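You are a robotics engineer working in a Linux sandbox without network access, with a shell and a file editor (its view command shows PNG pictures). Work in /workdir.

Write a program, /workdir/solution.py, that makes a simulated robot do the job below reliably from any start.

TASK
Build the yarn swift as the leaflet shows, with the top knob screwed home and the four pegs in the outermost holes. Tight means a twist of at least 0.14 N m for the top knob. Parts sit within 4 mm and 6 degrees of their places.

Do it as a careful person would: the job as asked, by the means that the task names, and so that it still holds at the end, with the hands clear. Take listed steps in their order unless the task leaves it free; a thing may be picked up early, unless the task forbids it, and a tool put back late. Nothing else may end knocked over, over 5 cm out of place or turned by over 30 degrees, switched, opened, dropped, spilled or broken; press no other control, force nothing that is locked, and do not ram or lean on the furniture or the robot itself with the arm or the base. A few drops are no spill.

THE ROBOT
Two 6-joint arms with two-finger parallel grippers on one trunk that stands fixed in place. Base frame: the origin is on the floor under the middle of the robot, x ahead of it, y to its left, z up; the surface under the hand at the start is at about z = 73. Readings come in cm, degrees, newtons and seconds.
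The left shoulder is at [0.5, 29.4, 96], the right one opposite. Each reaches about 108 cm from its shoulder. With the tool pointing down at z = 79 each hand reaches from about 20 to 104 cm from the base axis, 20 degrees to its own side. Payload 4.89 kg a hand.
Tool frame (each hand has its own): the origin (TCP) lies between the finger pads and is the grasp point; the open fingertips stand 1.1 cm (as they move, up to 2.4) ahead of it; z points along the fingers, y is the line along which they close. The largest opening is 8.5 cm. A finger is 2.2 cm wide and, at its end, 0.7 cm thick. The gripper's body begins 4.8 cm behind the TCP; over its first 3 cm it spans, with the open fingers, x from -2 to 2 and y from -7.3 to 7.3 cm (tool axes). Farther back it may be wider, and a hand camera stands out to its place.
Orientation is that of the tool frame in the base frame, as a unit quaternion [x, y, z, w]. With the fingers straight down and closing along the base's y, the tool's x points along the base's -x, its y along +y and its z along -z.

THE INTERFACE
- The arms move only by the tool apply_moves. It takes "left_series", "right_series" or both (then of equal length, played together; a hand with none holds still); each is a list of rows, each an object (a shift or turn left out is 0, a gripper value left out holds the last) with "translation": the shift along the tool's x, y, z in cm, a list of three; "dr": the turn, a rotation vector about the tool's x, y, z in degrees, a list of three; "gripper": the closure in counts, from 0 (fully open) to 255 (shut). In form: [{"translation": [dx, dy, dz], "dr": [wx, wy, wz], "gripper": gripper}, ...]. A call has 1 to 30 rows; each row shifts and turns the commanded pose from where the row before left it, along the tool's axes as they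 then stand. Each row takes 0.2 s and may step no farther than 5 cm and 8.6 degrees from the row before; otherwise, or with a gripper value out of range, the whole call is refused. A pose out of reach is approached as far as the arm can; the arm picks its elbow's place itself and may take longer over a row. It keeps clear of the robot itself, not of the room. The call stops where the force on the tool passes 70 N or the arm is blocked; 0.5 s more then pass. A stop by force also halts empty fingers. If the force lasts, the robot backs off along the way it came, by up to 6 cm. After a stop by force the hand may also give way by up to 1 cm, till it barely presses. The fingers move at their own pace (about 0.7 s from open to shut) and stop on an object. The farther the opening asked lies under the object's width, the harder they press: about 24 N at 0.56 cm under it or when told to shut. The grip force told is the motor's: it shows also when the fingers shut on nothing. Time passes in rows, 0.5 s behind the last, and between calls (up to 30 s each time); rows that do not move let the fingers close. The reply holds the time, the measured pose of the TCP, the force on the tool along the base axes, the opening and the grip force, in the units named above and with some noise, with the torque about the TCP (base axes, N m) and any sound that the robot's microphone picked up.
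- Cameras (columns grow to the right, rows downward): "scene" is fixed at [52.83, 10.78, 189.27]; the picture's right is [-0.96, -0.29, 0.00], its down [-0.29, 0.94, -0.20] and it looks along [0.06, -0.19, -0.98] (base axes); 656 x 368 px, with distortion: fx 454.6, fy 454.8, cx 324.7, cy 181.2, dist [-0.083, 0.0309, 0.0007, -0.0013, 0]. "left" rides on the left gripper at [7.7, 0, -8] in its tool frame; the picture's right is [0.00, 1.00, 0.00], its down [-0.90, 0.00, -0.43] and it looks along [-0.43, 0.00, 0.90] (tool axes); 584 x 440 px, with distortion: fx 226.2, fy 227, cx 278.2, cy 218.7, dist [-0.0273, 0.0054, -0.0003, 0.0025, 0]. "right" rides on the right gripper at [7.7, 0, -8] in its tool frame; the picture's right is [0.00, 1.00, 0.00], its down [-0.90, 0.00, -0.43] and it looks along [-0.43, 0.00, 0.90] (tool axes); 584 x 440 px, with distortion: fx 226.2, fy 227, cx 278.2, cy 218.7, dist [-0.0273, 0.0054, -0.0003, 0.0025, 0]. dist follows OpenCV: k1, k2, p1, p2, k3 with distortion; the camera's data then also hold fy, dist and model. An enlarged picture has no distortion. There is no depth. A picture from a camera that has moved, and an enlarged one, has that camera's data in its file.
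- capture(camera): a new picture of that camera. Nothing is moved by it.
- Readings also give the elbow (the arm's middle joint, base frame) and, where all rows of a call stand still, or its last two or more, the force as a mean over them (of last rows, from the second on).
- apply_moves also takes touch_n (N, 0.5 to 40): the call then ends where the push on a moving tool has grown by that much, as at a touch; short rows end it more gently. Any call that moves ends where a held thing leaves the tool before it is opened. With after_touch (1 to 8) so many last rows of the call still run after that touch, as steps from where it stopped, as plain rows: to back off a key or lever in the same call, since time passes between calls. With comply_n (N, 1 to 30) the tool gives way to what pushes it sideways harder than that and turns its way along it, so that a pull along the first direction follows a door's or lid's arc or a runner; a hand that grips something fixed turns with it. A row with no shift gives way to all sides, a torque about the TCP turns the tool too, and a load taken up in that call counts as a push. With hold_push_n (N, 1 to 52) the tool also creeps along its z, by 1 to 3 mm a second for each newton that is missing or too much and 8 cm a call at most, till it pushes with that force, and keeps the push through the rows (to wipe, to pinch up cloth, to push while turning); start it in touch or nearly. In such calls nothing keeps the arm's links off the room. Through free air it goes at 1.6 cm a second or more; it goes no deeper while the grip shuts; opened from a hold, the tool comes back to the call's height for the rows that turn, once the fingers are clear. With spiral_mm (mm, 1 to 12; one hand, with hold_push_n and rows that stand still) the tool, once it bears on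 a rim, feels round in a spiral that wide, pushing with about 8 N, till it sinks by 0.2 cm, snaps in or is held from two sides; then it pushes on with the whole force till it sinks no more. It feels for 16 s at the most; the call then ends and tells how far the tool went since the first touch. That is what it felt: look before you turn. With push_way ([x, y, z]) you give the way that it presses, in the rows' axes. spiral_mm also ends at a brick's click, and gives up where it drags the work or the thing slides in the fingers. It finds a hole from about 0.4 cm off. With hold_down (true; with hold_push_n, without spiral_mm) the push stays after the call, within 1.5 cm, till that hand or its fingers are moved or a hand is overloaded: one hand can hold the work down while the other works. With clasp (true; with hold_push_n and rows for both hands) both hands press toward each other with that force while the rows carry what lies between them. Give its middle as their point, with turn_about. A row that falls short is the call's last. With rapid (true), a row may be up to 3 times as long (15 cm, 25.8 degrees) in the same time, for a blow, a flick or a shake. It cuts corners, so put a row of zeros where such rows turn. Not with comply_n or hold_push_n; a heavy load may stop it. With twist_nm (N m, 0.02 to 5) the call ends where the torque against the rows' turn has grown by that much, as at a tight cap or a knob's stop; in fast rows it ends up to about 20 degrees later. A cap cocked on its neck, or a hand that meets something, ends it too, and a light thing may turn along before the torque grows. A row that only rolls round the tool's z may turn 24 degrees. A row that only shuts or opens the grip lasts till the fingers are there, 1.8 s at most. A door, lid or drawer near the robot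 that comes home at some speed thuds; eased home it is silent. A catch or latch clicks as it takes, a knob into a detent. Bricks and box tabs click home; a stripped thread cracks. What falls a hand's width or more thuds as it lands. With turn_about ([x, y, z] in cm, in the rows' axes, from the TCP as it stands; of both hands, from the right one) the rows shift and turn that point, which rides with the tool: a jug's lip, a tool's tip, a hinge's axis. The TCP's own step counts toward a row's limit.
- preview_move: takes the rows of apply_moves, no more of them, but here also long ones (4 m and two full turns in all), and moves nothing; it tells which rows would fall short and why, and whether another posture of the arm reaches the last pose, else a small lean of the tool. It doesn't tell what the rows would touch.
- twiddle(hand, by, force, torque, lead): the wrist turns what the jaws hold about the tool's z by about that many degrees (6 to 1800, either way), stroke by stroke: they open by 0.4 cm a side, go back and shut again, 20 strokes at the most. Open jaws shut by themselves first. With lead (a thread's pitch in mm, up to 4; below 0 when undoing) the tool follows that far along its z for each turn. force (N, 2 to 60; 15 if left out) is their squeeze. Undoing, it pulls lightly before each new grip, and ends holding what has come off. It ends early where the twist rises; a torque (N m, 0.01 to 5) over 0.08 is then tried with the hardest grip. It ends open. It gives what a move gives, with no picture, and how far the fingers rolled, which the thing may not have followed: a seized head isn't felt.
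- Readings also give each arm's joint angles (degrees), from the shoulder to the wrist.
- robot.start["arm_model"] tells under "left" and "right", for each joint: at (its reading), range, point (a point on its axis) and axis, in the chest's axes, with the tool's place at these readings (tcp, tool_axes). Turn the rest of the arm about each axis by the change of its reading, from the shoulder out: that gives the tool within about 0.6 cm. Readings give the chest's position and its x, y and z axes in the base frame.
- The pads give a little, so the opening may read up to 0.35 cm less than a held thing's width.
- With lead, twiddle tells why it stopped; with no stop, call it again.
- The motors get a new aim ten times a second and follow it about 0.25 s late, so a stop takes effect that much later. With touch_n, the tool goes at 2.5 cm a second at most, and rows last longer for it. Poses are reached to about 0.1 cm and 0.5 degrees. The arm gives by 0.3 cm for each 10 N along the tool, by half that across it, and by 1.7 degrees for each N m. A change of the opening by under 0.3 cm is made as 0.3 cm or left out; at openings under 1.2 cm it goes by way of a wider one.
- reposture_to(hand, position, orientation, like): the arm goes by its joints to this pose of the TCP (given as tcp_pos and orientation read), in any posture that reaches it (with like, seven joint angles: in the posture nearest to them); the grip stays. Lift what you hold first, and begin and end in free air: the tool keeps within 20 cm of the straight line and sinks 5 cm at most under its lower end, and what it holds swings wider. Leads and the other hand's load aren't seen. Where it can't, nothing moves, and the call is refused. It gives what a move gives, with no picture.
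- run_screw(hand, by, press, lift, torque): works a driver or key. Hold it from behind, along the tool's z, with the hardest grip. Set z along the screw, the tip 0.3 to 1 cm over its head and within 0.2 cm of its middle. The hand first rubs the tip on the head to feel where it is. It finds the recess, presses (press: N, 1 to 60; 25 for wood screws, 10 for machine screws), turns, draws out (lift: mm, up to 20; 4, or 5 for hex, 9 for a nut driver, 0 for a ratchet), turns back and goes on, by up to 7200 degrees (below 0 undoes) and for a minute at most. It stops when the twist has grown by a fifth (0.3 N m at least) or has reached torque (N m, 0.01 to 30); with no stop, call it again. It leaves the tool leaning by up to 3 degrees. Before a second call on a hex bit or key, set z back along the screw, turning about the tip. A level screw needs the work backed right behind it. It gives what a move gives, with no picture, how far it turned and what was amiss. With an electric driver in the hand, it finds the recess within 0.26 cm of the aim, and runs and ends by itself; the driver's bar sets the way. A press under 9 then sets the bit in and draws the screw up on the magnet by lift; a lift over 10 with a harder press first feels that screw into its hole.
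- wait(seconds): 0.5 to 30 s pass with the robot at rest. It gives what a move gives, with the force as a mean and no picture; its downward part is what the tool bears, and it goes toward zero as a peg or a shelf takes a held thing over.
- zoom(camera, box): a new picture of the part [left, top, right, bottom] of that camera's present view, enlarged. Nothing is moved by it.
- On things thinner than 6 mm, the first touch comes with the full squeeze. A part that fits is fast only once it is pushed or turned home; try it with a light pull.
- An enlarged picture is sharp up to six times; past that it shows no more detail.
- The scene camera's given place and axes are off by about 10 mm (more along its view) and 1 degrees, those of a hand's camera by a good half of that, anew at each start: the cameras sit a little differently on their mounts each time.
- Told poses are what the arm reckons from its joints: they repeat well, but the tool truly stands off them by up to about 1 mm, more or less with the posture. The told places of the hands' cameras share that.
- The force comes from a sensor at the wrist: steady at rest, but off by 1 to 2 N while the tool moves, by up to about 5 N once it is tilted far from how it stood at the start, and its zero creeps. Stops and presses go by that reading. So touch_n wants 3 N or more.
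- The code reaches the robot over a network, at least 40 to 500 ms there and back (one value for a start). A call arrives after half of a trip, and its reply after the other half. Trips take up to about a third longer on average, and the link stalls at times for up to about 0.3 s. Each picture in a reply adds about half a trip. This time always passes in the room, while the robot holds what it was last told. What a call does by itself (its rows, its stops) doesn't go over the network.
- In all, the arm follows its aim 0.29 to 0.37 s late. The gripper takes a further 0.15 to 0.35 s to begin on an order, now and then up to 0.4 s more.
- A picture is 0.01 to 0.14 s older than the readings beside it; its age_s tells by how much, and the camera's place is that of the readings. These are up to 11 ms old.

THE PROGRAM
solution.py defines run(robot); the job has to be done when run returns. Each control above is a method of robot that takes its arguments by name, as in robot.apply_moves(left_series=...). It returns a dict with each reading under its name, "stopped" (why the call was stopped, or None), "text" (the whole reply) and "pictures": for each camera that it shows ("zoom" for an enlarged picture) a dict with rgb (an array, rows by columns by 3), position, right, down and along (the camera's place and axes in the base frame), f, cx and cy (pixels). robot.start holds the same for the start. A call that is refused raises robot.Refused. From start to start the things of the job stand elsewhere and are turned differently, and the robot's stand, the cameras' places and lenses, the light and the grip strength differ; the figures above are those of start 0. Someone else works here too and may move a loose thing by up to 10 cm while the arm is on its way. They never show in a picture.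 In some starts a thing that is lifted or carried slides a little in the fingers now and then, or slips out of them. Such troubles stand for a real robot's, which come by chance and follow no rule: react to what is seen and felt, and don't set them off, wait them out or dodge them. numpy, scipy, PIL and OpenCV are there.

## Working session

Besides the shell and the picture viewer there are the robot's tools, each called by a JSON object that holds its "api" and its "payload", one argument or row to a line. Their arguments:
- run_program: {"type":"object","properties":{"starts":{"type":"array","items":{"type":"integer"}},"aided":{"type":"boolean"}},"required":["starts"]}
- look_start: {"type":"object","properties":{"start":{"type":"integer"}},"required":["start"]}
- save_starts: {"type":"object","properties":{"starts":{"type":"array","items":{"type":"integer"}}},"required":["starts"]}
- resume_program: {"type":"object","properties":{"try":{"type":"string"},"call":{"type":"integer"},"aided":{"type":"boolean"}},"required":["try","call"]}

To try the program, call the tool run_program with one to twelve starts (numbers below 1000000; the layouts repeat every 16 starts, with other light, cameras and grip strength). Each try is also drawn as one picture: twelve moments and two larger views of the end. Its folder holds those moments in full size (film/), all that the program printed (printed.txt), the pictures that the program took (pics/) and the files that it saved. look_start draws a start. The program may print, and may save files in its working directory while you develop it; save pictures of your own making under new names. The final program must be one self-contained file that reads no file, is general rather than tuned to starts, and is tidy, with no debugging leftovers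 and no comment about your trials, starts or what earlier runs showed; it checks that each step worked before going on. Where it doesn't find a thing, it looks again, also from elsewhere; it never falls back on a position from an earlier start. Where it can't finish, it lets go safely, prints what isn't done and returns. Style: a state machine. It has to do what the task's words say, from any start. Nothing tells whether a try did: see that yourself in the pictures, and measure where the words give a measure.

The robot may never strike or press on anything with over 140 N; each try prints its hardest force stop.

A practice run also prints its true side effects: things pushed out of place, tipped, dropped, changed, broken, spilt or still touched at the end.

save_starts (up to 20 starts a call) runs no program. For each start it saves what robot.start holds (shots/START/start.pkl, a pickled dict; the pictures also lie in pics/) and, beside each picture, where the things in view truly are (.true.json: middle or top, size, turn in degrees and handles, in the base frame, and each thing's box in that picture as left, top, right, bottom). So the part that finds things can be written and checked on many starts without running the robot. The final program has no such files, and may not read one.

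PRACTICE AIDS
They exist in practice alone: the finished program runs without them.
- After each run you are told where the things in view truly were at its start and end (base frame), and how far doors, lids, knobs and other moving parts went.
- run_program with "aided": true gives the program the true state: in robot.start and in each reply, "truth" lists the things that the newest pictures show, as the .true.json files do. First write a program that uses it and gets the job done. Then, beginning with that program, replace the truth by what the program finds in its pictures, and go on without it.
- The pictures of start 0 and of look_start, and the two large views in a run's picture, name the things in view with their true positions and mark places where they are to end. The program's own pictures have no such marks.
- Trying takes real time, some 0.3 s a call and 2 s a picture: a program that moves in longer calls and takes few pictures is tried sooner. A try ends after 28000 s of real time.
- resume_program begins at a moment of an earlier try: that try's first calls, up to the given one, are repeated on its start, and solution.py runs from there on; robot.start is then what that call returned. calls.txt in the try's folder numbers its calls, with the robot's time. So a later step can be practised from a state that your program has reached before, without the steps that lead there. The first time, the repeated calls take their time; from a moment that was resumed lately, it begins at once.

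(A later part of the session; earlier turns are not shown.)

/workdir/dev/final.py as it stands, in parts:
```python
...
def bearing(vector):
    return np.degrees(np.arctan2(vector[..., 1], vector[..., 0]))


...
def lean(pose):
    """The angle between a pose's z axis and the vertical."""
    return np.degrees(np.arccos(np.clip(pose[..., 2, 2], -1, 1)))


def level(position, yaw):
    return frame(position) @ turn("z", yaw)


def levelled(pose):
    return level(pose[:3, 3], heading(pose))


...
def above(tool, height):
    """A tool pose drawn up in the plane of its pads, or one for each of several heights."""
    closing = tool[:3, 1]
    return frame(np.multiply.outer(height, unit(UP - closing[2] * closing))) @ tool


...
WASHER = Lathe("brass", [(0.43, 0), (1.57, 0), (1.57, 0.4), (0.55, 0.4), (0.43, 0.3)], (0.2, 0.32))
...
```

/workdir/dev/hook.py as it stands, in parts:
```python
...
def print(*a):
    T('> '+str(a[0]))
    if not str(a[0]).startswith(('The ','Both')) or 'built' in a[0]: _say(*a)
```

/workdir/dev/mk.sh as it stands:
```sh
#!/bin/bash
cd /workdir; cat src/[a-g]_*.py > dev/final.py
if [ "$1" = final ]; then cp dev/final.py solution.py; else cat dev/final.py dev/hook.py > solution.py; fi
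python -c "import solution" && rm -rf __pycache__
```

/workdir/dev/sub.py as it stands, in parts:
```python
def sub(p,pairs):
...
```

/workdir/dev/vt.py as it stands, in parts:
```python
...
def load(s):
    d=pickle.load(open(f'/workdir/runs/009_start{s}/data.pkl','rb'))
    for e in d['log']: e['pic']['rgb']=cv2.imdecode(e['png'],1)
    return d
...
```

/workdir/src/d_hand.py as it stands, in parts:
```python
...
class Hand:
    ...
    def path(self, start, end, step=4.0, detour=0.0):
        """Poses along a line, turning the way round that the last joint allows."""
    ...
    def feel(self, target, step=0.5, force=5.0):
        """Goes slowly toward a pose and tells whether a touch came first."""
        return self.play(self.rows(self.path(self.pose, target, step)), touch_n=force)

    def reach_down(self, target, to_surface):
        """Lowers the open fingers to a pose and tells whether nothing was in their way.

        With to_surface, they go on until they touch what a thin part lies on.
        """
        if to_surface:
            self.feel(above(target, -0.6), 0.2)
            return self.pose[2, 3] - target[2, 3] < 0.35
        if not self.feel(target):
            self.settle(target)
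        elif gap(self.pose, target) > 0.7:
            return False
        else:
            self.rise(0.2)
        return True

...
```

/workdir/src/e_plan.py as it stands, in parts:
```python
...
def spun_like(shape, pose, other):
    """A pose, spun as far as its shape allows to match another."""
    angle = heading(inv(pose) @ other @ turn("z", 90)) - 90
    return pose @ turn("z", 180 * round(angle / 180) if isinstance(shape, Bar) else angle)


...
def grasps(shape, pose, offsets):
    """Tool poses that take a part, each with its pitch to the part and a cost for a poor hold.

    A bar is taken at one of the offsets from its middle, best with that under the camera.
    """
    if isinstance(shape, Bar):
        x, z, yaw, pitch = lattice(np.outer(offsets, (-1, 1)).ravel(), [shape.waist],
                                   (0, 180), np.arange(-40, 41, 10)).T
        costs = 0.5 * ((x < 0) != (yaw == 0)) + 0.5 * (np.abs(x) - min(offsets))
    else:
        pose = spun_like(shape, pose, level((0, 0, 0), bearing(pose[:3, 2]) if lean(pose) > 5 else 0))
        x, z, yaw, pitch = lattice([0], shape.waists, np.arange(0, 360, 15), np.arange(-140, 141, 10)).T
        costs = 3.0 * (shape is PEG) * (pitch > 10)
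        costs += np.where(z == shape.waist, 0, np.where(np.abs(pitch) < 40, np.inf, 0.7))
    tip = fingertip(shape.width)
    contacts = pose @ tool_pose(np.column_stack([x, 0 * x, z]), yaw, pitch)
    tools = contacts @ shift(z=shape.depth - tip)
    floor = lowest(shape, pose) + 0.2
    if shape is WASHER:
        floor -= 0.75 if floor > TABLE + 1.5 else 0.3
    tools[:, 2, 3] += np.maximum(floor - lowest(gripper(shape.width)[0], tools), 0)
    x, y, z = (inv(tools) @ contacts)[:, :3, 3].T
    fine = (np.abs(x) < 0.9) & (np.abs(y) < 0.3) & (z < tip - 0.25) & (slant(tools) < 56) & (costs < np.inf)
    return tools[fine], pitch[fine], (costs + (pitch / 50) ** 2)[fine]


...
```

```bash
cd /workdir; cat src/f_look.py
```

```text
# ---------------------------------------------------------------- looking and handling

SIGHT = unit(np.array([-0.3, 0.0, 0.95]))
KIN = ((FOOT, CROSS), ARMS, (SPACER, KNOB), (WASHER,), (PEG,))


def frame_size(shape):
    """The cm that a picture of a shape has to take in to each side of its middle."""
    return max(shape.radius, shape.height / 2) * 0.9 + 3


class Bench(Room):
    """Finds and measures the parts with the cameras, and takes hold of them."""

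    def __init__(self, robot):
        super().__init__(robot)
        self.overview, self.searches = [], 0
        self.random = np.random.default_rng(0)

    def view(self, hand, point, half):
        picture = self.link.zoom(hand.side, hand.box_around(point, half))
        return View(picture, hand.mount, [solid for each in self.hands for solid in each.solids()])

    def tour(self, hand, point, distance, slants):
        """Brings the camera to look at a point from each slant in turn, from different sides."""
        self.make_way(hand)
        yaws, pitches = lattice(np.arange(0, 360, 15), np.arange(-40, 61, 10)).T
        tools = tool_pose(np.zeros((len(yaws), 3)), yaws, pitches)
        rays = tools[:, :3, :3] @ SIGHT
        tools[:, :3, 3] = point - distance * rays - tools[:, :3, :3] @ CAMERA[:3, 3]
        low = np.minimum(*[lowest(solid, tools) for solid in gripper(hand.opening)])
        tools[:, :3, 3] -= rays * (np.maximum(AIR - low, 0) / -rays[:, 2])[:, None]
        slack = self.slack(hand, tools, hand.opening, self.things(hand.part), self.other(hand).pose)
        costs = self.strain(hand, tools) / 2 + self.random.uniform(0, 0.3, len(tools))
        costs[slack < 2] = np.inf
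        sights = point - np.multiply.outer(np.arange(2, 24), rays)
        for shape, pose in self.things() + self.other(hand).solids():
            if shape.distance(apply(inv(pose), point)) > 1:
                costs += 1.5 * (shape.distance(apply(inv(pose), sights)) < 0.5).any(0)
        rolls = hand.posture(tools).roll
        for wanted in slants:
            turning = np.abs(rolls - hand.posture(hand.pose[None]).roll) / 150
            total = costs + turning + ((np.degrees(np.arccos(-rays[:, 2])) - wanted) / 10) ** 2
            order = [index for index in np.argsort(total)[:60] if total[index] < np.inf]
            for detours, index in [*product([(0,)], order[:20]), *product([(15, 30)], order)]:
                path = self.route(hand, tools[index], detours)
                if path is not None:
                    break
            else:
                raise Setback(f"the {hand.side} camera can't get a view")
            hand.follow(path)
            apart = np.degrees(np.arccos(np.clip(rays @ rays[index], -1, 1)))
            costs += (np.maximum(36 - apart, 0) / 8) ** 2
            yield

    def look(self, hand, point, halves, distance=26, slants=(32, 32)):
        return [self.view(hand, point, half)
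                for _ in self.tour(hand, point, distance, slants) for half in halves]

    def look_at(self, hand, shape, pose):
        half = frame_size(shape)
        return self.look(hand, apply(pose, shape.height / 2 * UP), [half], max(26, 1.4 * half))

    def take_overview(self):
        self.overview += [View(self.link.zoom("scene"))]
        self.overview += [View(self.link.zoom(hand.side), hand.mount) for hand in self.hands]

    def map_room(self):
        """Finds the table, the leaflet on it and the wall behind it in the overview.

        table is what is surely table top; area also takes in the corners that things may hide.
        """
        green = np.any([view.has("green", CELLS) for view in self.overview], 0).astype(np.uint8)
        green = cv2.morphologyEx(green, cv2.MORPH_OPEN, np.ones((5, 5), np.uint8))
        joined = cv2.dilate(green, np.ones((15, 15), np.uint8))
        count, labels, stats, _ = cv2.connectedComponentsWithStats(joined)
        if count < 2:
            raise Setback("the table is not to be seen")
        cells = cv2.findNonZero(green * (labels == 1 + np.argmax(stats[1:, cv2.CC_STAT_AREA])))
        self.table = cv2.fillConvexPoly(0 * green, cv2.convexHull(cells), 1) > 0
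        outline = cv2.minAreaRect(cells)
        self.area = cv2.fillConvexPoly(0 * green, cv2.boxPoints(outline).astype(np.int32), 1) > 0
        leaflet = find_leaflet(self.overview, CELLS[::2, ::2][self.table[::2, ::2]])
        back = heading(leaflet) + 90
        back += wrap(-outline[2] - back, 90)
        wall = turn("z", back) @ shift(x=apply(turn("z", -back), CELLS[self.table])[:, 0].max())
        self.fixtures = [(LEAFLET, leaflet), (WALL, wall)]

    def map_stand(self):
        """Notes the two blocks that the washer rests on; they are in line with the row of pegs."""
        upright = [part for part in self.loose() if lean(part.pose) < 8]
        pegs = np.array([part.pose[:2, 3] for part in upright if part.shape is PEG])
        for part in upright:
            if part.shape is WASHER and not part.lies_flat and len(pegs) > 1:
                row = np.linalg.svd(pegs - pegs.mean(0))[2][0]
                self.fixtures.append((STAND, level(part.pose[:3, 3], bearing(row) + 90)))

    def map_bare_table(self, hand):
        """Notes where the table is free of everything but the foot."""
        views = self.look(hand, self.foot.middle, [60], 40, (18, 18))
        covered = np.all([view.has("red", CELLS, True) | view.has("pale", CELLS, True) for view in views], 0)
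        own = FOOT.distance(apply(inv(self.foot.pose), CELLS + UP)) < 1.5
        self.bare = (self.inside(self.table, CELLS) > 2) & (own | ~covered)
        self.bare &= LEAFLET.distance(apply(inv(self.fixtures[0][1]), CELLS + UP)) > 2

    def patches(self, colour):
        """The middles of patches of a colour in the overview that no known part accounts for."""
        cells = CELLS[self.area] + 1.5 * UP
        shown = [cells[view.has(colour, cells)] for view in self.overview]
        cells = np.unique(np.vstack([points[~view.hides(points, self.fixtures[:1])]
                                     for view, points in zip(self.overview, shown)]), axis=0)
        while True:
            for shape, pose in self.things():
                cells = cells[shape.distance(apply(inv(pose), cells)) > 3.5]
            if len(cells) < 3:
                return
            groups = KDTree(cells).query_ball_point(cells, 14)
            middle = cells[max(groups, key=len)].mean(0)
            cells = cells[norm(cells - middle, axis=1) > 16]
            yield middle

    def calibrate(self, hand):
        """Learns how the hand's camera truly sits from views of one of the two feet."""
        for spot in sorted(list(self.patches("red"))[:5], key=hand.span):
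            views = self.look(hand, spot, [24], 38, [18])
            spots = spots_around(spot, 16, 0.8)
            result = best_fit(home_in(shape, guess, views) for shape in (FOOT, CROSS)
                              for guess in likely_poses(shape, views, spots, 3))
            if result.likeness < 0.45:
                continue
            middle, mount = apply(result.pose, UP), hand.mount
            for _ in self.tour(hand, middle, 27, (25, 30, 30, 5, 40)):
                views.append(self.view(hand, apply(result.pose, UP), 14))
                for reach in (1.2, 0.4):
                    result = best_fit(fit(shape, result.pose, views, reach=reach, calibrate=True)
                                      for shape in (FOOT, CROSS))
                    hand.mount = hand.mount @ result.mount
                    views = [view.remounted(result.mount) for view in views]
            if result.quality > 0.55:
                hand.calibrated = True
                return
            hand.mount = mount
        raise Setback(f"the {hand.side} camera could not be calibrated")

    def places_to_look(self):
        """Where the missing parts were last, where their colours show, and then the whole table."""
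        for part in self.missing():
            if part.pose is None and part.last_pose is not None:
                yield part.last_pose[:3, 3] * [1, 1, 0] + (TABLE + 1.5) * UP
        if any(part.last_pose is not None for part in self.missing()):
            for hand in self.hands:
                self.park(hand)
            self.overview = []
            self.take_overview()
        for colour in ("brass", "red", "pale"):
            for spot in self.patches(colour):
                if not any(part.shape.colour == colour for part in self.missing()):
                    break
                yield spot
        sweep = CELLS[::28, ::28][self.area[::28, ::28]] + 1.5 * UP
        yield from (spot for spot in sweep if min(hand.span(spot) for hand in self.hands) < 100)

    def search(self):
        """Looks for the missing parts until all are found or no place is left."""
        self.searches += 1
        if self.foot.pose is None and self.riders(self.foot):
            self.find_swift()
        for spot in self.places_to_look() if self.missing() else ():
            hand = min(self.hands, key=lambda each: each.span(spot) - 40 * bool(each.part))
            try:
                views = self.look(hand, spot, [25], 38, (20, 30, 30))
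                for upset, shape in product((False, True), (FOOT, CROSS, *ARMS, WASHER, PEG, SPACER, KNOB)):
                    if self.missing(shape) and (not upset or self.may_be_upset(shape)):
                        self.find(hand, shape, spot, views, upset)
            except Setback as setback:
                print(f"While searching: {setback}.")
            if not self.missing():
                return

    def may_be_upset(self, shape):
        """Small parts may lie anyhow from the start; long ones only once they have been disturbed."""
        return shape.extent < 5 or self.searches > 1

    def plausible(self, shape, pose):
        """Whether a missing part could rest so: in a free place, on the table or on something."""
        height = lowest(shape, pose) - TABLE
        return (self.missing(shape) and self.vacant(shape, pose) and height > -0.6
                and (height < 2.2 or separation(shape, pose[None], self.things())[0] < 0.5))

    def find(self, hand, shape, spot, views, upset):
        """Takes a close look at whatever resembles a shape in views of the table around a spot."""
        spots = spots_around(spot, 24, 1.6 * shape.blur, SURFACES + (SWIFT_TOPS if upset else []))
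        spots = spots[self.inside(self.area, spots) > -4]
        spots = spots[(self.clearance(spots + max(shape.height / 2, 0.6) * UP) > 0.4)
                      & ((spots[:, 2] <= SURFACES[-1]) | (self.clearance(spots) < 0.4))]
        guesses = likely_poses(shape, views, spots, len(self.missing(shape)) + 5, upset)
        finds = [home_in(shape, guess, views, self.things()) for guess in guesses]
        enough = 0.3 if upset and shape.extent > 5 else 0.36
        for rough in sorted(finds, key=lambda each: -each.likeness):
            if rough.likeness > enough and self.plausible(shape, rough.pose):
                self.identify(hand, rough)

    def identify(self, hand, rough):
        """Tells from close by which part a find is, and how it lies."""
        views, things = self.look_at(hand, rough.shape, rough.pose), self.things()
        kin = next(kin for kin in KIN if rough.shape in kin)
        fits = [home_in(shape, rough.pose, views, things) for shape in kin]
        best = best_fit(fits)
        if self.may_be_upset(rough.shape) and (best.quality < 0.68 or not self.missing(best.shape)):
            if isinstance(rough.shape, Bar):
                fits += [home_in(rough.shape, guess, views, things)
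                         for guess in likely_rolls(rough.shape, best.pose, views)]
            elif rough.shape is not PEG:
                spots = spots_around(apply(rough.pose, rough.shape.height / 2 * UP), 1.6, 0.4,
                                     [*SURFACES, lowest(rough.shape, rough.pose)])
                fits += [home_in(shape, guess, views, things) for shape in kin
                         for guess in likely_poses(shape, views, spots, 6, upset=True, apart=False)]

        def merit(each):
            """Where two likenesses are much the same, a missing part wins, and one that is upright."""
            return each.likeness + 0.04 * bool(self.missing(each.shape)) - 0.02 * (lean(each.pose) > 45)

        best = max(fits, key=merit)
        if not self.plausible(best.shape, best.pose):
            return
        part = self.missing(best.shape)[0]
        unmoved = part.last_pose is not None and gap(part.last_pose, best.pose) < 0.5
        if min(best.quality, best.likeness) > (FAIR if unmoved else GOOD):
            part.shape, pose = as_it_lies(best.shape, best.pose)
            self.put(part, pose)

    def refit(self, part, views, reach=0.5):
        """Measures a part again near where it was; it is lost if the last view doesn't bear that out."""
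        shape, things = part.shape, self.things(part)
        guesses, spread = [part.pose], FREE
        if part is self.foot:
            guesses, spread = [levelled(part.pose)], FLAT
        elif part.placed and shape in ARMS:
            seated = frame((*part.pose[:2, 3], part.level_goal()[2, 3]), part.pose[:3, :3])
            guesses, spread = [seated, levelled(seated)], ROCKING
        result = best_fit(fit(shape, guess, views, things, spread, reach) for guess in guesses)
        if result.likeness < 0.6:
            guesses = [fit(shape, guesses[-1], views, things, spread, 1.5).pose]
            if not part.placed:
                guesses.append(home_in(shape, result.pose, views, things).pose)
            result = best_fit([result, *(fit(shape, guess, views, things, spread) for guess in guesses)])
        latest = fit(shape, result.pose, views[-1:], things, SNUG, 0.15)
        if min(result.quality, latest.quality) < FAIR:
            (self.foot if part.placed and shape is not PEG else part).lose()
            raise Setback(f"the {part.name} is not where it was")
        self.put(part, result.pose)
        return result

    def inspect(self, hand, part):
        """Measures a part that should be on the swift, in or above its seat."""
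        shape = part.shape
        views = self.look(hand, part.goal()[:3, 3] + shape.height / 2 * UP, (20, 7.5), 27, (40, 40))
        self.refit(part.base, views)
        last = part.last_pose if part.pose is None else part.pose
        things, seat = self.things(part), spun_like(shape, part.goal(), last)
        result = best_fit(fit(shape, shift(z=height) @ guess, views, things, reach=0.5)
                          for guess in (last, seat) for height in ((0, 0.5, 1.0) if shape is PEG else (0,)))
        if result.quality < 0.6:
            heights, yaws = lattice(np.arange(0, part.entry, 0.25),
                                    np.arange(-90, 90) if isinstance(shape, Bar) else [0]).T
            poses = seat @ level(np.outer(heights, UP), yaws)
            guess = likeliest(shape, np.array([seat, *poses[self.vacant(shape, poses, part)]]), views, 0.15)
            result = best_fit([result, fit(shape, guess, views, things)])
        colour = max(view.has(shape.colour, apply(result.pose, shape.probes)).mean() for view in views)
        if result.quality < GOOD or colour < 0.5 or not self.vacant(shape, result.pose, part):
            part.lose()
            raise Setback(f"the {part.name} is not on the swift")
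        part.pose = result.pose

    def find_move(self, bars, views, reach):
        """The shift and turn that bring a pair of crossed bars to where the views show them."""
        centre = frame(bars[0].pose[:3, 3])
        shifts = frame(spots_around((0, 0), reach, 0.6, [0]))
        moves = np.vstack([shifts @ centre @ spin @ inv(centre) for spin in turn("z", np.arange(-46, 47, 2))])
        for bar in bars:
            probes = apply(moves, apply(bar.pose, bar.shape.probes))
            moves = moves[np.mean([view.has("red", probes).mean(1) for view in views], 0) > 0.4]
        if len(moves) == 0:
            self.foot.lose()
            raise Setback("the swift is not to be seen")
        scores = sum(edge_scores(bar.shape, moves @ bar.pose, view, 0.4) for bar in bars for view in views)
        return moves[np.argmax(scores)]

    def find_swift(self):
        """Finds the begun swift again after it has been shifted or its arms have turned."""
        foot, last = self.foot, self.foot.last_pose
        hand = min(self.hands, key=lambda each: each.span(last[:3, 3]) + 30 * bool(each.part))
        self.put(foot, grounded(last))
        views = self.look(hand, last[:3, 3] + 4 * UP, [24], 40, (20, 20))
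        feet = [foot] + [part for part in self.parts if part.placed and part.shape is CROSS]
        arms = [part for part in self.parts if part.placed and part.shape in ARMS]
        if arms:
            self.put(foot, self.find_move(arms, views, 15) @ foot.pose)
            self.refit(arms[0], views)
            found = arms[0].pose
            self.put(foot, self.find_move(feet, views, 0.6) @ foot.pose)
            self.put(arms[0], found)
        else:
            self.put(foot, self.find_move(feet, views, 15) @ foot.pose)
        self.put(foot, grounded(self.refit(foot, views).pose))

    def refit_hold(self, hand, views):
        """Measures how the held part sits in the fingers, where it may have slid or swung."""
        part, tool = hand.part, hand.pose
        shape, things = part.shape, self.things(part)
        guess = tool @ squared(shape, hand.hold)
        result = fit(shape, guess, views, things, PINCHED, 0.5)
        if result.quality < 0.6:
            x, z, swing = lattice(*[np.arange(-2, 2.1, 0.2)] * 2, np.arange(-30, 31, 2)).T
            pivot = shift(z=fingertip(shape.width) - shape.depth)
            slides = frame(np.column_stack([x, 0 * x, z]))
            poses = tool @ slides @ pivot @ turn("y", swing) @ inv(tool @ pivot) @ guess
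            scores = sum(edge_scores(shape, poses, view, 0.15) for view in views)
            result = best_fit([result] + [fit(shape, poses[index], views, things, PINCHED, 0.4)
                                          for index in np.argsort(-scores)[:40:8]])
        if result.quality < FAIR:
            raise Setback(f"the {part.name} can't be made out in the fingers")
        hand.hold, part.pose = inv(tool) @ result.pose, result.pose
        return result

    def views_of_work(self, hand):
        """Pictures of the held part where it will meet its base, by the other hand too if it is there."""
        part, other = hand.part, self.other(hand)
        point = part.pose[:3, 3] - 0.8 * UP
        views = [] if other.parked else [self.view(other, point, 8)]
        return views + [self.view(hand, point, half)
                        for half in (17, 6 if isinstance(part.shape, Bar) else 4.5)]

    def take(self, grasp, views):
        """Closes the hand on a part, with a last look just before; the views show where it lay."""
        hand, part, shape = grasp.hand, grasp.part, grasp.part.shape
        self.make_way(hand)
        hand.grip(grasp.opening)
        hover = above(grasp.aim(), 3.5)
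        low = min(lowest(solid, hover) for solid in gripper(grasp.opening))
        self.go(hand, shift(z=max(AIR - low, 0)) @ hover)
        if low < AIR and hand.feel(hover, 0.8):
            part.lose()
            raise Setback(f"something is in the way above the {part.name}")
        hand.settle(hover)
        self.refit(part, [*views, self.view(hand, part.middle, frame_size(shape))])
        tool = grasp.aim()
        hand.settle(above(tool, 3.5))
        if not (hand.reach_down(tool, part.lies_flat) and hand.close_on(shape)):
            part.misses.append(tool[:3, 1])
            hand.move(above(tool, 3.5))
            raise Setback(f"the fingers missed the {part.name}")
        hand.part, hand.hold = part, squared(shape, inv(hand.pose) @ part.pose)
        hand.track_part()
```

```bash
cd /workdir; cat src/c_vision.py
```

```text
# ---------------------------------------------------------------- pictures

GREEN = (-0.19, 0.16)


class View:
    """A picture without distortion, the pose of its camera, and the grippers that show in it."""

    def __init__(self, picture, mount=np.eye(4), blockers=()):
        axes = np.column_stack([picture[name] for name in ("right", "down", "along")])
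        self.pose = frame(picture["position"], Rotation.from_matrix(axes).as_matrix()) @ mount
        self.focal = picture["f"]
        self.centre = np.array([picture["cx"], picture["cy"]])
        self.size = np.array(picture["rgb"].shape[1::-1])
        self.blockers = list(blockers)
        self.tones = np.log(cv2.GaussianBlur(picture["rgb"].astype(np.float32), (0, 0), 0.9) + 12)

    def remounted(self, correction):
        view = copy(self)
        view.pose = self.pose @ correction
        return view

    def project(self, points):
        """The pixels and depths of points."""
        local = apply(inv(self.pose), points)
        depth = np.maximum(local[..., 2:], 0.5)
        return self.centre + self.focal * local[..., :2] / depth, depth[..., 0]

    def shows(self, pixels, margin=4):
        return ((pixels > margin) & (pixels < self.size - 1 - margin)).all(-1)

    def sample(self, image, pixels):
        whole = np.clip(np.rint(pixels), 0, self.size - 1).astype(int)
        return image[whole[..., 1], whole[..., 0]]

    def edge_pixels(self, points, ways):
        """Where points on edges appear, the edges' normals there, and the cm per pixel."""
        pixels, depth = self.project(points)
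        along = unit(self.project(points + 0.01 * ways)[0] - pixels)
        return pixels, along[..., ::-1] * [1, -1], depth / self.focal

    def hides(self, points, things):
        """Which points lie behind one of the things or behind a gripper."""
        rays = self.pose[:3, 3] - points
        lengths, ways = norm(rays, axis=1) - 3, unit(rays)
        hidden = np.zeros(len(points), bool)
        for limit, group in ((-0.03, things), (0.1, self.blockers)):
            for shape, pose in group:
                starts, local_ways = apply(inv(pose), points), ways @ pose[:3, :3]
                index = np.flatnonzero(~hidden)
                travel = np.full(len(index), 0.15)
                for _ in range(24):
                    distance = shape.distance(starts[index] + local_ways[index] * travel[:, None])
                    hidden[index[distance < limit]] = True
                    travel = travel + np.maximum(distance, 0.2)
                    going = (distance >= limit) & (travel < lengths[index])
                    index, travel = index[going], travel[going]
                    if len(index) == 0:
                        break
        return hidden

    @cached_property
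    def colours(self):
        """A mask for each colour, judged against the table's green to undo the colour cast."""
        hue = -np.diff(self.tones, axis=2)
        table = hue[(hue[..., 1] - hue[..., 0] > 0.22) & (hue[..., 0] < -0.04) & (hue[..., 1] > 0)]
        red, yellow = np.moveaxis(hue - (np.median(table, 0) if len(table) > 2000 else GREEN), 2, 0)
        paper = (red > 0.1) & (red < 0.3) & (yellow < 0.05)
        light = self.tones.mean(2)
        ink = cv2.morphologyEx(light, cv2.MORPH_BLACKHAT, np.ones((9, 9), np.uint8)) > 0.15
        return {"green": (red < 0.09) & (np.abs(yellow) < 0.11),
                "red": red > 0.44,
                "pale": (red > 0.2) & (red < 0.52) & (yellow > 0.05) & (yellow < 0.4),
                "brass": (red > 0.2) & (red < 0.5) & (yellow > 0.36),
                "paper": paper,
                "print": (cv2.blur(1.0 * ink, (15, 15)) > 0.05) & (cv2.blur(1.0 * paper, (15, 15)) > 0.3)}

    def has(self, colour, points, unseen=False):
        """Which points appear in that colour; those outside the picture count as unseen says."""
        pixels = self.project(points)[0]
        return np.where(self.shows(pixels), self.sample(self.colours[colour], pixels), unseen)

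    @cached_property
    def crisp_edges(self):
        """Per pixel, the doubled direction of a sharp edge; soft shadows count for little."""
        dx, dy = (cv2.Sobel(self.tones, -1, *order, scale=1 / 8) for order in ((1, 0), (0, 1)))
        strength = np.sqrt((dx * dx + dy * dy).sum(2))
        scale = strength ** 2 + (1.5 * cv2.blur(strength, (13, 13))) ** 2 + 0.012 ** 2
        return np.dstack([(dx * dx - dy * dy).sum(2) / scale, 2 * (dx * dy).sum(2) / scale])

    def nearest_edges(self, pixels, normals, reach):
        """The offset along each normal, in pixels, of the likeliest edge, and its clearness."""
        offsets = np.arange(-int(reach) - 7, int(reach) + 8)
        across = pixels[:, None] + normals[:, None] * offsets[:, None]
        along = (normals[:, ::-1] * [1, -1])[:, None]
        profile = np.mean([cv2.remap(self.tones, (across + k * along).astype(np.float32), None,
                                     cv2.INTER_LINEAR, borderMode=cv2.BORDER_REPLICATE)
                           for k in (-3, -1.5, 0, 1.5, 3)], 0)
        slope = norm(np.gradient(profile, axis=1), axis=2)
        ridge = slope - cv2.blur(slope, (11, 1))
        before, here, after = slope[:, 5:-7], slope[:, 6:-6], slope[:, 7:-5]
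        clear = np.maximum(ridge[:, 6:-6] - 0.002, 0) * (here >= before) * (here > after)
        clear /= clear + 0.006
        best = np.argmax(clear * np.exp(-(offsets[6:-6] / reach) ** 2), 1)
        before, here, after, clear = (v[np.arange(len(best)), best] for v in (before, here, after, clear))
        nudge = 0.5 * (before - after) / np.minimum(before - 2 * here + after, -1e-6)
        return offsets[6:-6][best] + np.clip(nudge, -0.5, 0.5), clear


# ---------------------------------------------------------------- fitting shapes to pictures

# How far a guess may be off, along and about the shape's own axes.
FREE = (2.0, 2.0, 2.0, 20.0, 20.0, 20.0)
FLAT = (2.0, 2.0, 0.5, 0.1, 0.1, 20.0)
ROCKING = (2.0, 2.0, 0.05, 1.0, 3.0, 10.0)
PINCHED = (1.0, 0.3, 1.0, 0.5, 10.0, 0.5)
SNUG = (0.1, 0.1, 0.1, 1.0, 1.0, 1.0)
# The quality of a fit that confirms a known pose, and of one that stands by itself.
FAIR, GOOD = 0.4, 0.5


@dataclass
class Fit:
    """A shape's pose; marks tells for each view which edge points were sought and how they matched."""
    shape: Shape
    pose: np.ndarray
    mount: np.ndarray = field(default_factory=frame)
    marks: list = field(default_factory=list)

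    @property
    def quality(self):
        return agreement(match for _, match in self.marks)

    @property
    def likeness(self):
        """The quality, with weight on the edges that tell the shape from things like it."""
        return (self.quality + agreement(match[self.shape.telling(own)] for own, match in self.marks)) / 2


def agreement(matches):
    """The share of edge points that match; few points count for less."""
    matches = np.concatenate([[], *matches])
    return matches.sum() / (len(matches) + 10)


def small_move(step):
    return frame(step[:3], Rotation.from_rotvec(step[3:]).as_matrix())


def visible_edges(shape, pose, view, things):
    edges = shape.fine
    index = np.flatnonzero(edges.facing(apply(inv(pose), view.pose[:3, 3])))
    index = index[view.shows(view.project(apply(pose, edges.point[index]))[0])]
    return index[~view.hides(apply(pose, edges.point[index]), [(shape, pose), *things])]


def fit(shape, guess, views, things=(), spread=FREE, reach=0.4, calibrate=False):
    """Moves a shape from a guess until its edges lie on those of the views.

    Edges are sought as far as reach at first, and the things may hide some.
    With calibrate, the views' common camera mount is corrected as well.
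    """
    middle = shift(z=shape.height / 2)
    stiffness = 1 / np.square([*spread[:3], *np.radians(spread[3:]),
                               *[1.0 if calibrate else 1e-5] * 3, *[0.02 if calibrate else 1e-6] * 3])
    result, total = Fit(shape, guess), np.zeros(12)
    for round_, shrink in enumerate((1, 1, 0.7, 0.5, 0.35, 0.25, 0.15, 0.1, 0.0, 0.0)):
        if round_ % 3 == 0:
            indices = [visible_edges(shape, result.pose, view, things) for view in views]
        matrix, target = np.diag(stiffness), -stiffness * total
        result.marks = []
        for view, index in zip(views, indices):
            if len(index) == 0:
                continue
            own = shape.fine.point[index]
            points = apply(result.pose, own)
            pixels, normals, size = view.edge_pixels(points, shape.fine.way[index] @ result.pose[:3, :3].T)
            span = max(reach * shrink / np.median(size), 0.05 / np.median(size), 2.5)
            offset, clear = view.nearest_edges(pixels, normals, span)
            local = apply(inv(view.pose), points)
            slope = np.column_stack([normals, -(normals * local[:, :2]).sum(1) / local[:, 2]])
            own_slope = slope @ view.pose[:3, :3].T @ result.pose[:3, :3]
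            jacobian = np.hstack([own_slope, np.cross(own - middle[:3, 3], own_slope),
                                  -slope, -np.cross(local, slope)])
            weight = clear / (1 + (2.5 * offset / span) ** 2) / (0.03 + size) ** 2
            weight *= min(1, 80 / len(index))
            matrix += jacobian.T @ (weight[:, None] * jacobian)
            target += jacobian.T @ (weight * offset * size)
            result.marks.append((own, clear * np.exp(-0.5 * (offset / (0.7 + 0.02 / size)) ** 2)))
        step = np.linalg.solve(matrix, target)
        total += step
        result.pose = result.pose @ middle @ small_move(step[:6]) @ inv(middle)
        if calibrate:
            result.mount = result.mount @ small_move(step[6:])
            views = [view.remounted(small_move(step[6:])) for view in views]
    return result


def best_fit(fits):
    return max(fits, key=lambda result: result.likeness, default=Fit(None, None))


# ---------------------------------------------------------------- finding shapes in pictures

SURFACES = [TABLE, TABLE + 0.8, TABLE + 1.6]
SWIFT_TOPS = [TABLE + 2.2, TABLE + 6.6]


def edge_scores(shape, poses, view, blur):
    """For each pose, how well the view's edges, blurred by so many cm, follow the shape's."""
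    edges = shape.coarse
    sigma = max(1.0, blur * view.focal / np.median(view.project(poses[:, :3, 3])[1]))
    evidence = cv2.GaussianBlur(view.crisp_edges, (0, 0), min(sigma, 30)) * sigma
    scores = []
    for chunk in np.array_split(poses, len(poses) // 1500 + 1):
        eyes = np.einsum("nji,nj->ni", chunk[:, :3, :3], view.pose[:3, 3] - chunk[:, :3, 3])
        owner, index = np.nonzero(edges.facing(eyes))
        axes = chunk[owner, :3, :3]
        points = np.einsum("nij,nj->ni", axes, edges.point[index]) + chunk[owner, :3, 3]
        pixels, normals, _ = view.edge_pixels(points, np.einsum("nij,nj->ni", axes, edges.way[index]))
        (nx, ny), (a, b) = normals.T, view.sample(evidence, pixels).T
        value = np.minimum(a * (nx * nx - ny * ny) + b * 2 * nx * ny, 0.8) * view.shows(pixels)
        scores.append(np.bincount(owner, value, len(chunk)) / (np.bincount(owner, None, len(chunk)) + 1))
    return np.concatenate(scores)


def likeliest(shape, poses, views, blur):
    return poses[np.argmax(sum(edge_scores(shape, poses, view, blur) for view in views))]


def tipped(shape, angle, height):
    return shift(z=height) @ turn("y", angle) @ shift(z=-shape.height / 2)


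def lying(shape):
    """The pose of a turned part on its side."""
    if shape is PEG:
        return tipped(shape, 88, 0.85)
    return tipped(shape, 76 if shape is KNOB else 90, shape.radius)


def stances(shape, upset):
    """The ways in which a shape may rest on a surface; with upset, those after a fall as well."""
    def around(count, angle=360):
        return turn("z", np.linspace(0, angle, count, endpoint=False))

    ways = [around(60, 180) if isinstance(shape, Bar) else around(1)]
    if upset and isinstance(shape, Bar):
        ways += [around(120) @ shift(z=rise) @ turn("y", np.degrees(rise / shape.radius))
                 for rise in (1.2, 2.4)]
        ways += [around(120) @ shift(z=rise) @ rolled(shape, 1).roll for rise in (0, 1.6)]
    elif upset and shape is PEG:
        ways += [around(60) @ lying(shape), around(60) @ tipped(shape, 78, 1.8),
                 around(60) @ tipped(shape, 102, 2.0)]
    elif upset:
        ways += [around(8) @ tipped(shape, 22, shape.height / 2 + 0.3), around(16) @ lying(shape)]
    if upset and shape is KNOB:
        ways += [around(1) @ tipped(shape, 180, shape.height / 2)]
    return np.vstack(ways)


def spots_around(centre, radius, step, heights=SURFACES):
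    offsets = np.arange(-radius, radius + 1e-6, step)
    return lattice(centre[0] + offsets, centre[1] + offsets, heights)


def likely_poses(shape, views, spots, count, upset=False, apart=True):
    """The poses over the spots that suit the views' colours and edges best, the best first.

    They differ in place or, if they need not lie apart, in stance.
    """
    def coloured(probes):
        """Which sets of probes show in the shape's colour, unless an arm of the swift covers them."""
        colours = {shape.colour, "red"} if upset else {shape.colour}
        votes = sum(np.any([view.has(colour, probes, True) for colour in colours], 0).mean(1) > 0.6
                    for view in views)
        seen = sum(view.has(shape.colour, probes).mean(1) for view in views)
        return (votes >= min(len(views), 2)) & (seen > 0.6 * max(len(views) - 1, 1))

    def candidates(way):
        """Poses in one stance; along a long thing that has fallen, few are needed."""
        some = spots
        if upset and shape.extent > 5:
            along = way[:3, 0 if isinstance(shape, Bar) else 2] * [1, 1, 0]
            some = spots[(spots @ along) % (6.4 * shape.blur) < 1.6 * shape.blur]
        return frame(some[coloured(some[:, None] + apply(way, shape.probes))]) @ way

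    poses = np.vstack([candidates(way) for way in stances(shape, upset)])
    if len(poses) == 0:
        return []
    scores = sum(edge_scores(shape, poses, view, shape.blur) for view in views)
    middles, axes = apply(poses, shape.height / 2 * UP), poses[:, :3, 2]
    best = []
    while len(best) < count and scores.max() > 0:
        index = np.argmax(scores)
        best.append(poses[index])
        near = norm(middles - middles[index], axis=1) < min(shape.radius, 3.0) + 0.7
        scores[near & (apart | (axes @ axes[index] > 0.95))] = 0
    return best


def likely_rolls(bar, pose, views):
    """For each eighth of a turn about its length, the likeliest pose of a bar close to a pose."""
    middle = shift(z=bar.height / 2)
    y, z, roll = lattice(*[np.arange(-2.4, 2.5, 0.4)] * 2, (-15, 0, 15)).T
    poses = pose @ middle @ frame(np.column_stack([0 * y, y, z])) @ turn("x", roll)
    return [likeliest(bar, poses @ turn("x", angle) @ inv(middle), views, 0.3)
            for angle in range(0, 360, 45)]


def home_in(shape, guess, views, things=(), reach=0.6):
    """Fits a shape from a rough guess; a long one may lie farther along, and a peg end for end."""
    pose = fit(shape, guess, views, things, reach=reach).pose
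    slides = np.arange(-0.6 * shape.extent, 0.6 * shape.extent, 0.15)
    if isinstance(shape, Bar):
        rows = [pose @ frame(np.outer(slides, (1, 0, 0)))]
    elif shape is PEG and lean(pose) > 20:
        rows = [end @ frame(np.outer(slides, UP)) for end in (pose, pose @ tipped(PEG, 180, PEG.height / 2))]
    else:
        rows = [pose[None]]
    return best_fit(fit(shape, likeliest(shape, row, views, 0.12), views, things, reach=reach / 2)
                    for row in rows)


def find_leaflet(views, spots):
    """The pose of the printed sheet that stands on one of the spots and faces the robot."""
    places, yaws = lattice(np.arange(len(spots)), np.arange(-60, 61, 4)).T
    spots = spots[places.astype(int)]
    poses = level(spots, bearing(spots) - 90 + yaws)
    tests = (("paper", LEAFLET.margin), ("green", LEAFLET.surround), ("print", LEAFLET.print))
    scores = np.array([np.prod([view.has(colour, apply(poses, points)).mean(1)
                                for colour, points in tests], 0) for view in views])
    best = np.argmax((scores ** 2).sum(0))
    if scores[:, best].max() < 0.2:
        raise Setback("the leaflet is not to be seen")
    view = views[np.argmax(scores[:, best])]
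    return levelled(fit(LEAFLET, poses[best], [view], spread=(4, 4, 1, 1, 1, 10), reach=3).pose)
```

```bash
cd /workdir; cat dev/mkres.py; cat dev/stress.py; ls runs | tail -30
```

```text
import sys,pickle,zlib,base64,subprocess
run=sys.argv[1]; S=pickle.load(open(f'/workdir/runs/{run}/snaps.pkl','rb')); call=max(k for k in S if k<=int(sys.argv[2])); tr=open(f'/workdir/runs/{run}/trace.txt').read().split('\n'); n=max(int(l.split()[0]) for l in tr if l[:4].strip().isdigit()); print('call',call+len(open(f'/workdir/runs/{run}/calls.txt').readlines())-n)
subprocess.run('/workdir/dev/mk.sh')
open('/workdir/solution.py','a').write('\nimport zlib,base64\nRESUME=zlib.decompress(base64.b64decode(%r))\n'%base64.b64encode(zlib.compress(S[call]))+'\n'.join(sys.argv[3:])+'\n')

# ---- DEV: practise recovery by letting go of some parts on the way
PLAN={}; SEEN=set(); RNG=[]
_play=Hand.play
def _dropping(s,rows,**o):
    p=s.part
    if not RNG: RNG.append(np.random.default_rng(int(1e4*abs(s.link.robot.start['pictures']['scene']['position'][0]))))
    if p is not None and p.base is not None and not p.placed and 'gripper' not in rows[0]:
        if p not in SEEN:
            SEEN.add(p); g=RNG[0]
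            if g.random()<(PEGDROP if p.shape is PEG else DROP): PLAN[p]=int(g.integers(5,25) if g.random()<.65 else g.integers(25,70))
        if p in PLAN and PLAN[p]<len(rows):
            k=PLAN.pop(p); first=[dict(r) for r in rows[:k+3]]; first[k]['gripper']=int((8.53-s.opening-1.0)/.0335)
            T('  DROP %s at %s'%(p.name,_v(p.pose[:3,3])))
            return _play(s,first+[{},{'gripper':255},{},{}],**o) or (len(rows)>k+3 and _play(s,rows[k+3:],**o))
        if p in PLAN: PLAN[p]-=len(rows)
    return _play(s,rows,**o)
Hand.play=_dropping
_print2=print
def print(*a):
    if 'slipped out' in str(a[0]): T('> '+str(a[0]))
    else: _print2(*a)
033_start145
033_start147
033_start148
033_start149
033_start151
033_start152
033_start153
033_start154
033_start156
033_start157
033_start159
034_start157
035_start160
035_start161
035_start162
035_start163
035_start164
035_start165
035_start166
035_start167
035_start168
035_start169
035_start170
035_start173
036_start168
037_start168
038_start161
039_start168
040_start168
041_start168
```

```bash
cd /workdir; python - <<'E'
import sys; sys.path.insert(0,'dev')
from sub import sub
sub('src/e_plan.py',[("""        pose = spun_like(shape, pose, level((0, 0, 0), bearing(pose[:3, 2]) if lean(pose) > 5 else 0))
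""","""        if shape is WASHER and lean(pose) < 6:
            pose = levelled(pose)
        pose = spun_like(shape, pose, level((0, 0, 0), bearing(pose[:3, 2]) if lean(pose) > 5 else 0))
""")])
sub('src/d_hand.py',[("self.feel(above(target, -0.6), 0.2)","self.feel(above(target, -0.9), 0.2)")])
E
dev/mk.sh; time python dev/mock.py 8 13 2>&1 | tail -40; cat dev/hook.py | head -120
```

```text
== 8
The yarn swift is built.
   site 8/-10 fault 10.6->0.0; cro:L p0 s0; spa:L p9 s10; was:L p-9 s9; low:L p-10 s9; upp:L p-10 s9; kno:R* p-15 s21; kno:R p0 s0; TIGHT r 0.3/5.4; peg:L p0 s0; peg:L p0 s0; peg:L p-20 s20; peg:L p0 s0
   sim 1241s calls 354 pics 206 cpu 51s
== 13
The yarn swift is built.
   site 4/-25 fault 8.5->1.3; cro:L p0 s0; spa:L p-18 s21; was:L p-10 s9; low:L p0 s0; upp:L p0 s0; kno:L p10 s21; TIGHT l 0.3/inf; peg:L p0 s0; peg:L p0 s0; peg:L p0 s0; peg:L p9 s9
   sim 1132s calls 321 pics 198 cpu 29s


# ---- DEV HOOK
import pickle, time, traceback
TRACE=[]; TAP=[None]
def _pack(r):
    r=dict(r)
    if r.get('pictures'): r['pictures']={k:dict(p,rgb=cv2.imencode('.png',np.ascontiguousarray(p['rgb']))[1]) for k,p in r['pictures'].items()}
    return r
class Tap:
    def __init__(s,robot):
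        s.robot=robot; s.start=robot.start; s.Refused=robot.Refused; s.log=[('start',{},_pack(robot.start))]; s.truth=robot.start.get('truth'); s.t=0
    def __getattr__(s,name):
        def call(**k):
            try: r=getattr(s.robot,name)(**k)
            except s.robot.Refused as e: s.log.append((name,k,{'refused':str(e)})); raise
            s.log.append((name,k,_pack(r))); s.t=r.get('t',s.t)
            if r.get('pictures'): s.truth=r.get('truth')
            if r.get('stopped') or 'touch_n' in k or name=='twiddle':
                h=k.get('hand') or ('left' if 'left_series' in k else 'right')
                T('   %s %s z%.2f F%s w%.2f %s'%(name[:5],h[0],r[h+'_tcp_pos'][2],r[h+'_contact_force'],r[h+'_grip_width'],(r['stopped'] or '')[:40]))
            return r
        return call
def T(x): TRACE.append('%4d %5.0f %s'%(len(TAP[0].log)-1,TAP[0].t,x))
NAMES={FOOT:'swift foot',CROSS:'cross foot',SPACER:'spacer',WASHER:'brass washer',KNOB:'top knob',PEG:'yarn peg',LOWER_ARM:'swift arm',UPPER_ARM:'swift arm'}
def _v(a): return '['+' '.join('%.2f'%x for x in a)+']'
def _err(shape,pose):
    if pose is None: return 'None'
    c=apply(pose,UP*(3.6 if shape is FOOT else .9 if shape is CROSS else shape.height/2)); out='at %s y%.0f l%.1f'%(_v(c),heading(pose),lean(pose))
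    ts=[t for t in TAP[0].truth or [] if t['name']==NAMES[shape.upright]]
    if ts:
        t=min(ts,key=lambda t:norm(c-t['centre'])); out+=' E%s tl%d'%(_v(c-t['centre']),t['tilt'])
        if isinstance(shape,Bar): out+=' dy%.1f'%wrap(heading(pose)-t['yaw'],180)
    return out
def _wrap(cls,name,after):
    f=getattr(cls,name)
    def g(s,*a,**k):
        try: r=f(s,*a,**k)
        except Setback as e: T(' ! %s: %s'%(name,e)); raise
        x=after(s,r,*a,**k)
        if x: T(x)
        return r
    setattr(cls,name,g)
for _s in State:
    if _s is not State.DONE: _wrap(Builder,_s.value,lambda s,r,_s=_s:None if _s is State.CHOOSE else '%s %s -> %s'%(_s.name,s.part.name,r.name))
_wrap(Bench,'refit',lambda s,r,part,*a,**k:'  refit %s q%.2f %s'%(part.name[:6],r.quality,_err(part.shape,part.pose)))
_wrap(Bench,'refit_hold',lambda s,r,hand,*a,**k:'  hold %s q%.2f %s in %s'%(hand.part.name[:6],r.quality,_err(hand.part.shape,hand.part.pose),_v(hand.hold[:3,3])))
LASTTIP=['']
_wrap(Bench,'refit_hold',lambda s,r,hand,*a,**k:LASTTIP.__setitem__(0,LASTTIP[0].split('|')[-1]+'|'+_v(hand.part.offset()[:3,3])) if hand.part.shape is PEG and hand.part.base.pose is not None else None)
_wrap(Bench,'identify',lambda s,r,hand,rough,*a:'  ident %s q%.2f %s; left %d'%(NAMES[rough.shape],rough.likeness,_err(rough.shape,rough.pose),len(s.missing())))
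_wrap(Bench,'calibrate',lambda s,r,hand:'  calib %s %s %s'%(hand.side,_v(hand.mount[:3,3]),_v(Rotation.from_matrix(hand.mount[:3,:3]).as_rotvec(degrees=True))))
_wrap(Bench,'take',lambda s,r,g,*a:'  took %s %s ang %s w%.2f'%(g.part.name[:6],g.hand.side,_v(tool_angles(g.hand.pose)),g.hand.reading('grip_width')))
_wrap(Bench,'inspect',lambda s,r,hand,part:(lambda r:'  offset %s %s l%.1f y%.1f %s'%(part.name[:6],_v(r[:3,3]),lean(r),heading(r),_err(part.shape,part.pose)))(part.offset()))
_wrap(Room,'meeting',lambda s,r,g:'  meet %s %s ang %s -> q%d'%(g.side,_v(r[0][:3,3]),_v(tool_angles(r[0])),r[1].quarters))
_wrap(Builder,'once_square',lambda s,r,*a:'  drift %.1f'%-s.angle)
_wrap(Builder,'stick',lambda s,r:'  stick %s tip %s'%(r,LASTTIP[0]))
_wrap(Builder,'move_both',lambda s,r,*a:'   both F %s z %s'%(_v([h.reading('contact_force')[2] for h in s.bench.hands]),_v([h.pose[2,3] for h in s.bench.hands])))
_wrap(Builder,'plan_tighten',lambda s,r:'  tighten %s %.1f helper %.1f'%(r[0].hand.side,r[0].cost,r[1].cost))
SNAPS={}; RESUME=None
SHAPES=dict(LEAFLET=LEAFLET,WALL=WALL,COLLAR=COLLAR,STAND=STAND)
def snap(B):
    b=B.bench; ix=lambda p:None if p is None else b.parts.index(p)
    return dict(parts=[{k:v for k,v in vars(p).items() if k not in('shape','base','seat','entry','name')}|{'q':p.shape.quarters} for p in b.parts],site=B.chosen_site,thin=1,
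      hands=[(h.mount,h.calibrated,ix(h.part),h.hold) for h in b.hands],fixtures=[([k for k,v in SHAPES.items() if v is sh][0],P) for sh,P in b.fixtures],
      table=b.table,area=b.area,bare=b.bare,hand=B.hand and b.hands.index(B.hand),readings={k:v for k,v in b.link.readings.items() if k not in('pictures','text','truth','arm_model')},
      lens={k:(dict(p,rgb=None),p['rgb'].shape) for k,p in b.link.robot.start['pictures'].items()})
def restore(B,S):
    b=B.bench
    for p,d in zip(b.parts,S['parts']): vars(p).update(d); p.shape=rolled(p.shape,d.get('q',0))
    for p in b.parts[:2]*(not S.get('thin')):
        for k in ('pose','last_pose'):
            if getattr(p,k) is not None: setattr(p,k,shift(z=.2)@getattr(p,k))
    B.chosen_site=S.get('site',b.foot.pose if b.foot.placed else None)
    for h,(m,c,i,hold) in zip(b.hands,S['hands']): h.mount,h.calibrated,h.part,h.hold=m,c,None if i is None else b.parts[i],hold
    b.fixtures=[(SHAPES[k],P) for k,P in S['fixtures']]; b.table,b.bare,b.area,b.searches=S['table'],S['bare'],S.get('area',cv2.dilate(S['table'].astype(np.uint8),np.ones((15,15),np.uint8))>0),1; B.hand=None if S['hand'] is None else b.hands[S['hand']]
    B.survey=lambda: State.CHOOSE
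    if globals().get('SEATYAW'): b.arm.seat=b.arm.seat@turn('z',SEATYAW)
    if globals().get('PREP'): b.link.call('wait',seconds=.5); exec(PREP,globals(),dict(b=b,B=B))
    if globals().get('LOSE'): b.parts[LOSE].lose()
_choose=Builder.choose
def _snapping(s):
    SNAPS[len(TAP[0].log)-1]=pickle.dumps(snap(s))
    u=globals().get('UNTIL')
    if u and all(p.placed and (p.fast or p.shape is not KNOB or u==6) for p in s.bench.parts[:u+1]): return State.DONE
    return _choose(s)
Builder.choose=_snapping
def run(robot):
    tap=TAP[0]=Tap(robot); t0=time.process_time(); S=RESUME and pickle.loads(RESUME)
    if S: tap.start=dict(S['readings'],pictures={k:dict(p,rgb=np.zeros(sh,np.uint8)) for k,(p,sh) in S['lens'].items()}); tap.log[0]=('resume',S,_pack(tap.start))
    B=TAP[1:]=[Builder(tap)]; B[0].PATIENCE=globals().get('PAT',B[0].PATIENCE)
    if S: restore(B[0],S)
    try: B[0].run()
    except Exception as e:
        if type(e).__name__!='EndOfLog': print(traceback.format_exc()[-700:]); T(traceback.format_exc())
    finally:
        print('t %.0f calls %d cpu %.0f'%(tap.t,len(tap.log),time.process_time()-t0))
        if type(robot).__name__!='Replay':
            open('trace.txt','w').write('\n'.join(TRACE)+'\n'); pickle.dump(SNAPS,open('snaps.pkl','wb'))
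            for i in range(0,len(tap.log),125): pickle.dump(tap.log[i:i+125],open('log%02d.pkl'%(i//125),'wb'))
_say=print
def print(*a):
    T('> '+str(a[0]))
    if not str(a[0]).startswith(('The ','Both')) or 'built' in a[0]: _say(*a)
real	1m21.292s
user	1m20.375s
sys	0m0.709s
```

```bash
cd /workdir; for r in 036_start168 037_start168 038_start161; do echo == $r; wc -l runs/$r/calls.txt; head -3 runs/$r/calls.txt | cut -c1-200; tail -2 runs/$r/trace.txt; python - <<E
import pickle
S=pickle.load(open('runs/$r/snaps.pkl','rb')); print(sorted(S))
E
done; grep -n "is on" runs/038_start161/trace.txt; cat runs/037_start168/trace.txt | cut -c1-150 | head -40
```

```text
== 036_start168
365 runs/036_start168/calls.txt
1 0.2 s zoom
2 0.6 s zoom
3 1.0 s zoom
 365   816 CHECK washer -> CHOOSE
 365   816 > t 816 calls 366 cpu 125
[104, 121, 131, 164, 203, 230, 241, 282, 294, 323, 365]
== 037_start168
391 runs/037_start168/calls.txt
1 0.2 s zoom
2 0.5 s zoom
3 0.9 s zoom
  58   970 CHECK washer -> CHOOSE
  58   970 > t 970 calls 59 cpu 9
[1, 6, 17, 58]
== 038_start161
397 runs/038_start161/calls.txt
1 0.1 s zoom
2 0.4 s zoom
3 0.6 s zoom
 397   808 CHECK knob -> CHOOSE
 397   808 > t 808 calls 398 cpu 112
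[108, 143, 186, 228, 268, 310, 351, 397]
43: 186   410 > The cross foot is on.
62: 228   482 > The spacer is on.
81: 268   568 > The washer is on.
100: 310   632 > The lower arm is on.
119: 351   695 > The upper arm is on.
141: 397   808 > The knob is on.
   6   859  ! refit: the washer is not where it was
   6   859  ! pick: the washer is not where it was
   6   859 > Setback in pick: the washer is not where it was.
   6   859 RECOVER washer -> CHOOSE
  17   887   ident brass washer q0.68 at [45.49 -23.52 74.08] y1 l9.0 E[-0.11 -0.02 0.08] tl0; left 0
  17   887 SEARCH washer -> CHOOSE
  22   903   refit washer q0.73 at [45.73 -23.60 74.15] y4 l2.0 E[0.13 -0.10 0.15] tl0
  25   919    apply l z79.78 F[0.4, 0.1, -1.5] w4.71 
  30   925   refit washer q0.56 at [45.68 -23.59 74.28] y-8 l1.2 E[0.08 -0.09 0.28] tl0
  34   936    apply l z76.04 F[-0.4, 0.6, 2.6] w4.77 
  35   938   took washer left ang [14.95 -0.32 -1.58] w3.12
  38   940   hold washer q0.69 at [45.68 -23.79 77.81] y15 l2.1 E[-0.02 -0.09 0.21] tl0 in [0.04 0.02 2.27]
  38   940 PICK washer -> PLACE
  41   946   hold washer q0.71 at [71.41 4.24 83.59] y28 l3.6 E[0.01 -0.16 0.09] tl2 in [-0.09 0.03 2.39]
  41   946   refit foot q0.66 at [71.52 4.23 76.91] y27 l0.1 E[0.12 -0.07 0.11] tl0 dy-0.7
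  44   949   hold washer q0.72 at [71.53 4.29 83.96] y28 l0.3 E[-0.07 -0.21 0.06] tl2 in [-0.08 0.03 2.38]
  44   949   refit foot q0.65 at [71.53 4.23 76.94] y27 l0.1 E[0.13 -0.07 0.14] tl0 dy-0.7
  46   949   hold washer q0.72 at [71.53 4.29 83.96] y28 l0.3 E[-0.07 -0.21 0.06] tl2 in [-0.08 0.03 2.38]
  46   949   refit foot q0.65 at [71.52 4.22 76.94] y27 l0.1 E[0.12 -0.08 0.14] tl0 dy-0.7
  49   953   hold washer q0.72 at [71.49 4.18 81.64] y28 l0.1 E[-0.01 -0.12 0.04] tl2 in [-0.08 0.01 2.39]
  49   953   refit foot q0.68 at [71.47 4.22 76.99] y27 l0.1 E[0.07 -0.08 0.19] tl0 dy-0.7
  50   958    apply l z79.86 F[-0.7, 0.7, 0.8] w3.12 
  52   962 PLACE washer -> CHECK
  58   970   refit foot q0.72 at [71.54 4.31 76.87] y27 l0.1 E[0.14 0.01 0.07] tl0 dy-0.9
  58   970   offset washer [0.01 -0.09 -0.03] l2.8 y0.0 at [71.58 4.25 77.63] y23 l2.9 E[0.08 -0.05 0.03] tl0
  58   970 > The washer is on.
  58   970 CHECK washer -> CHOOSE
  58   970 > t 970 calls 59 cpu 9
```

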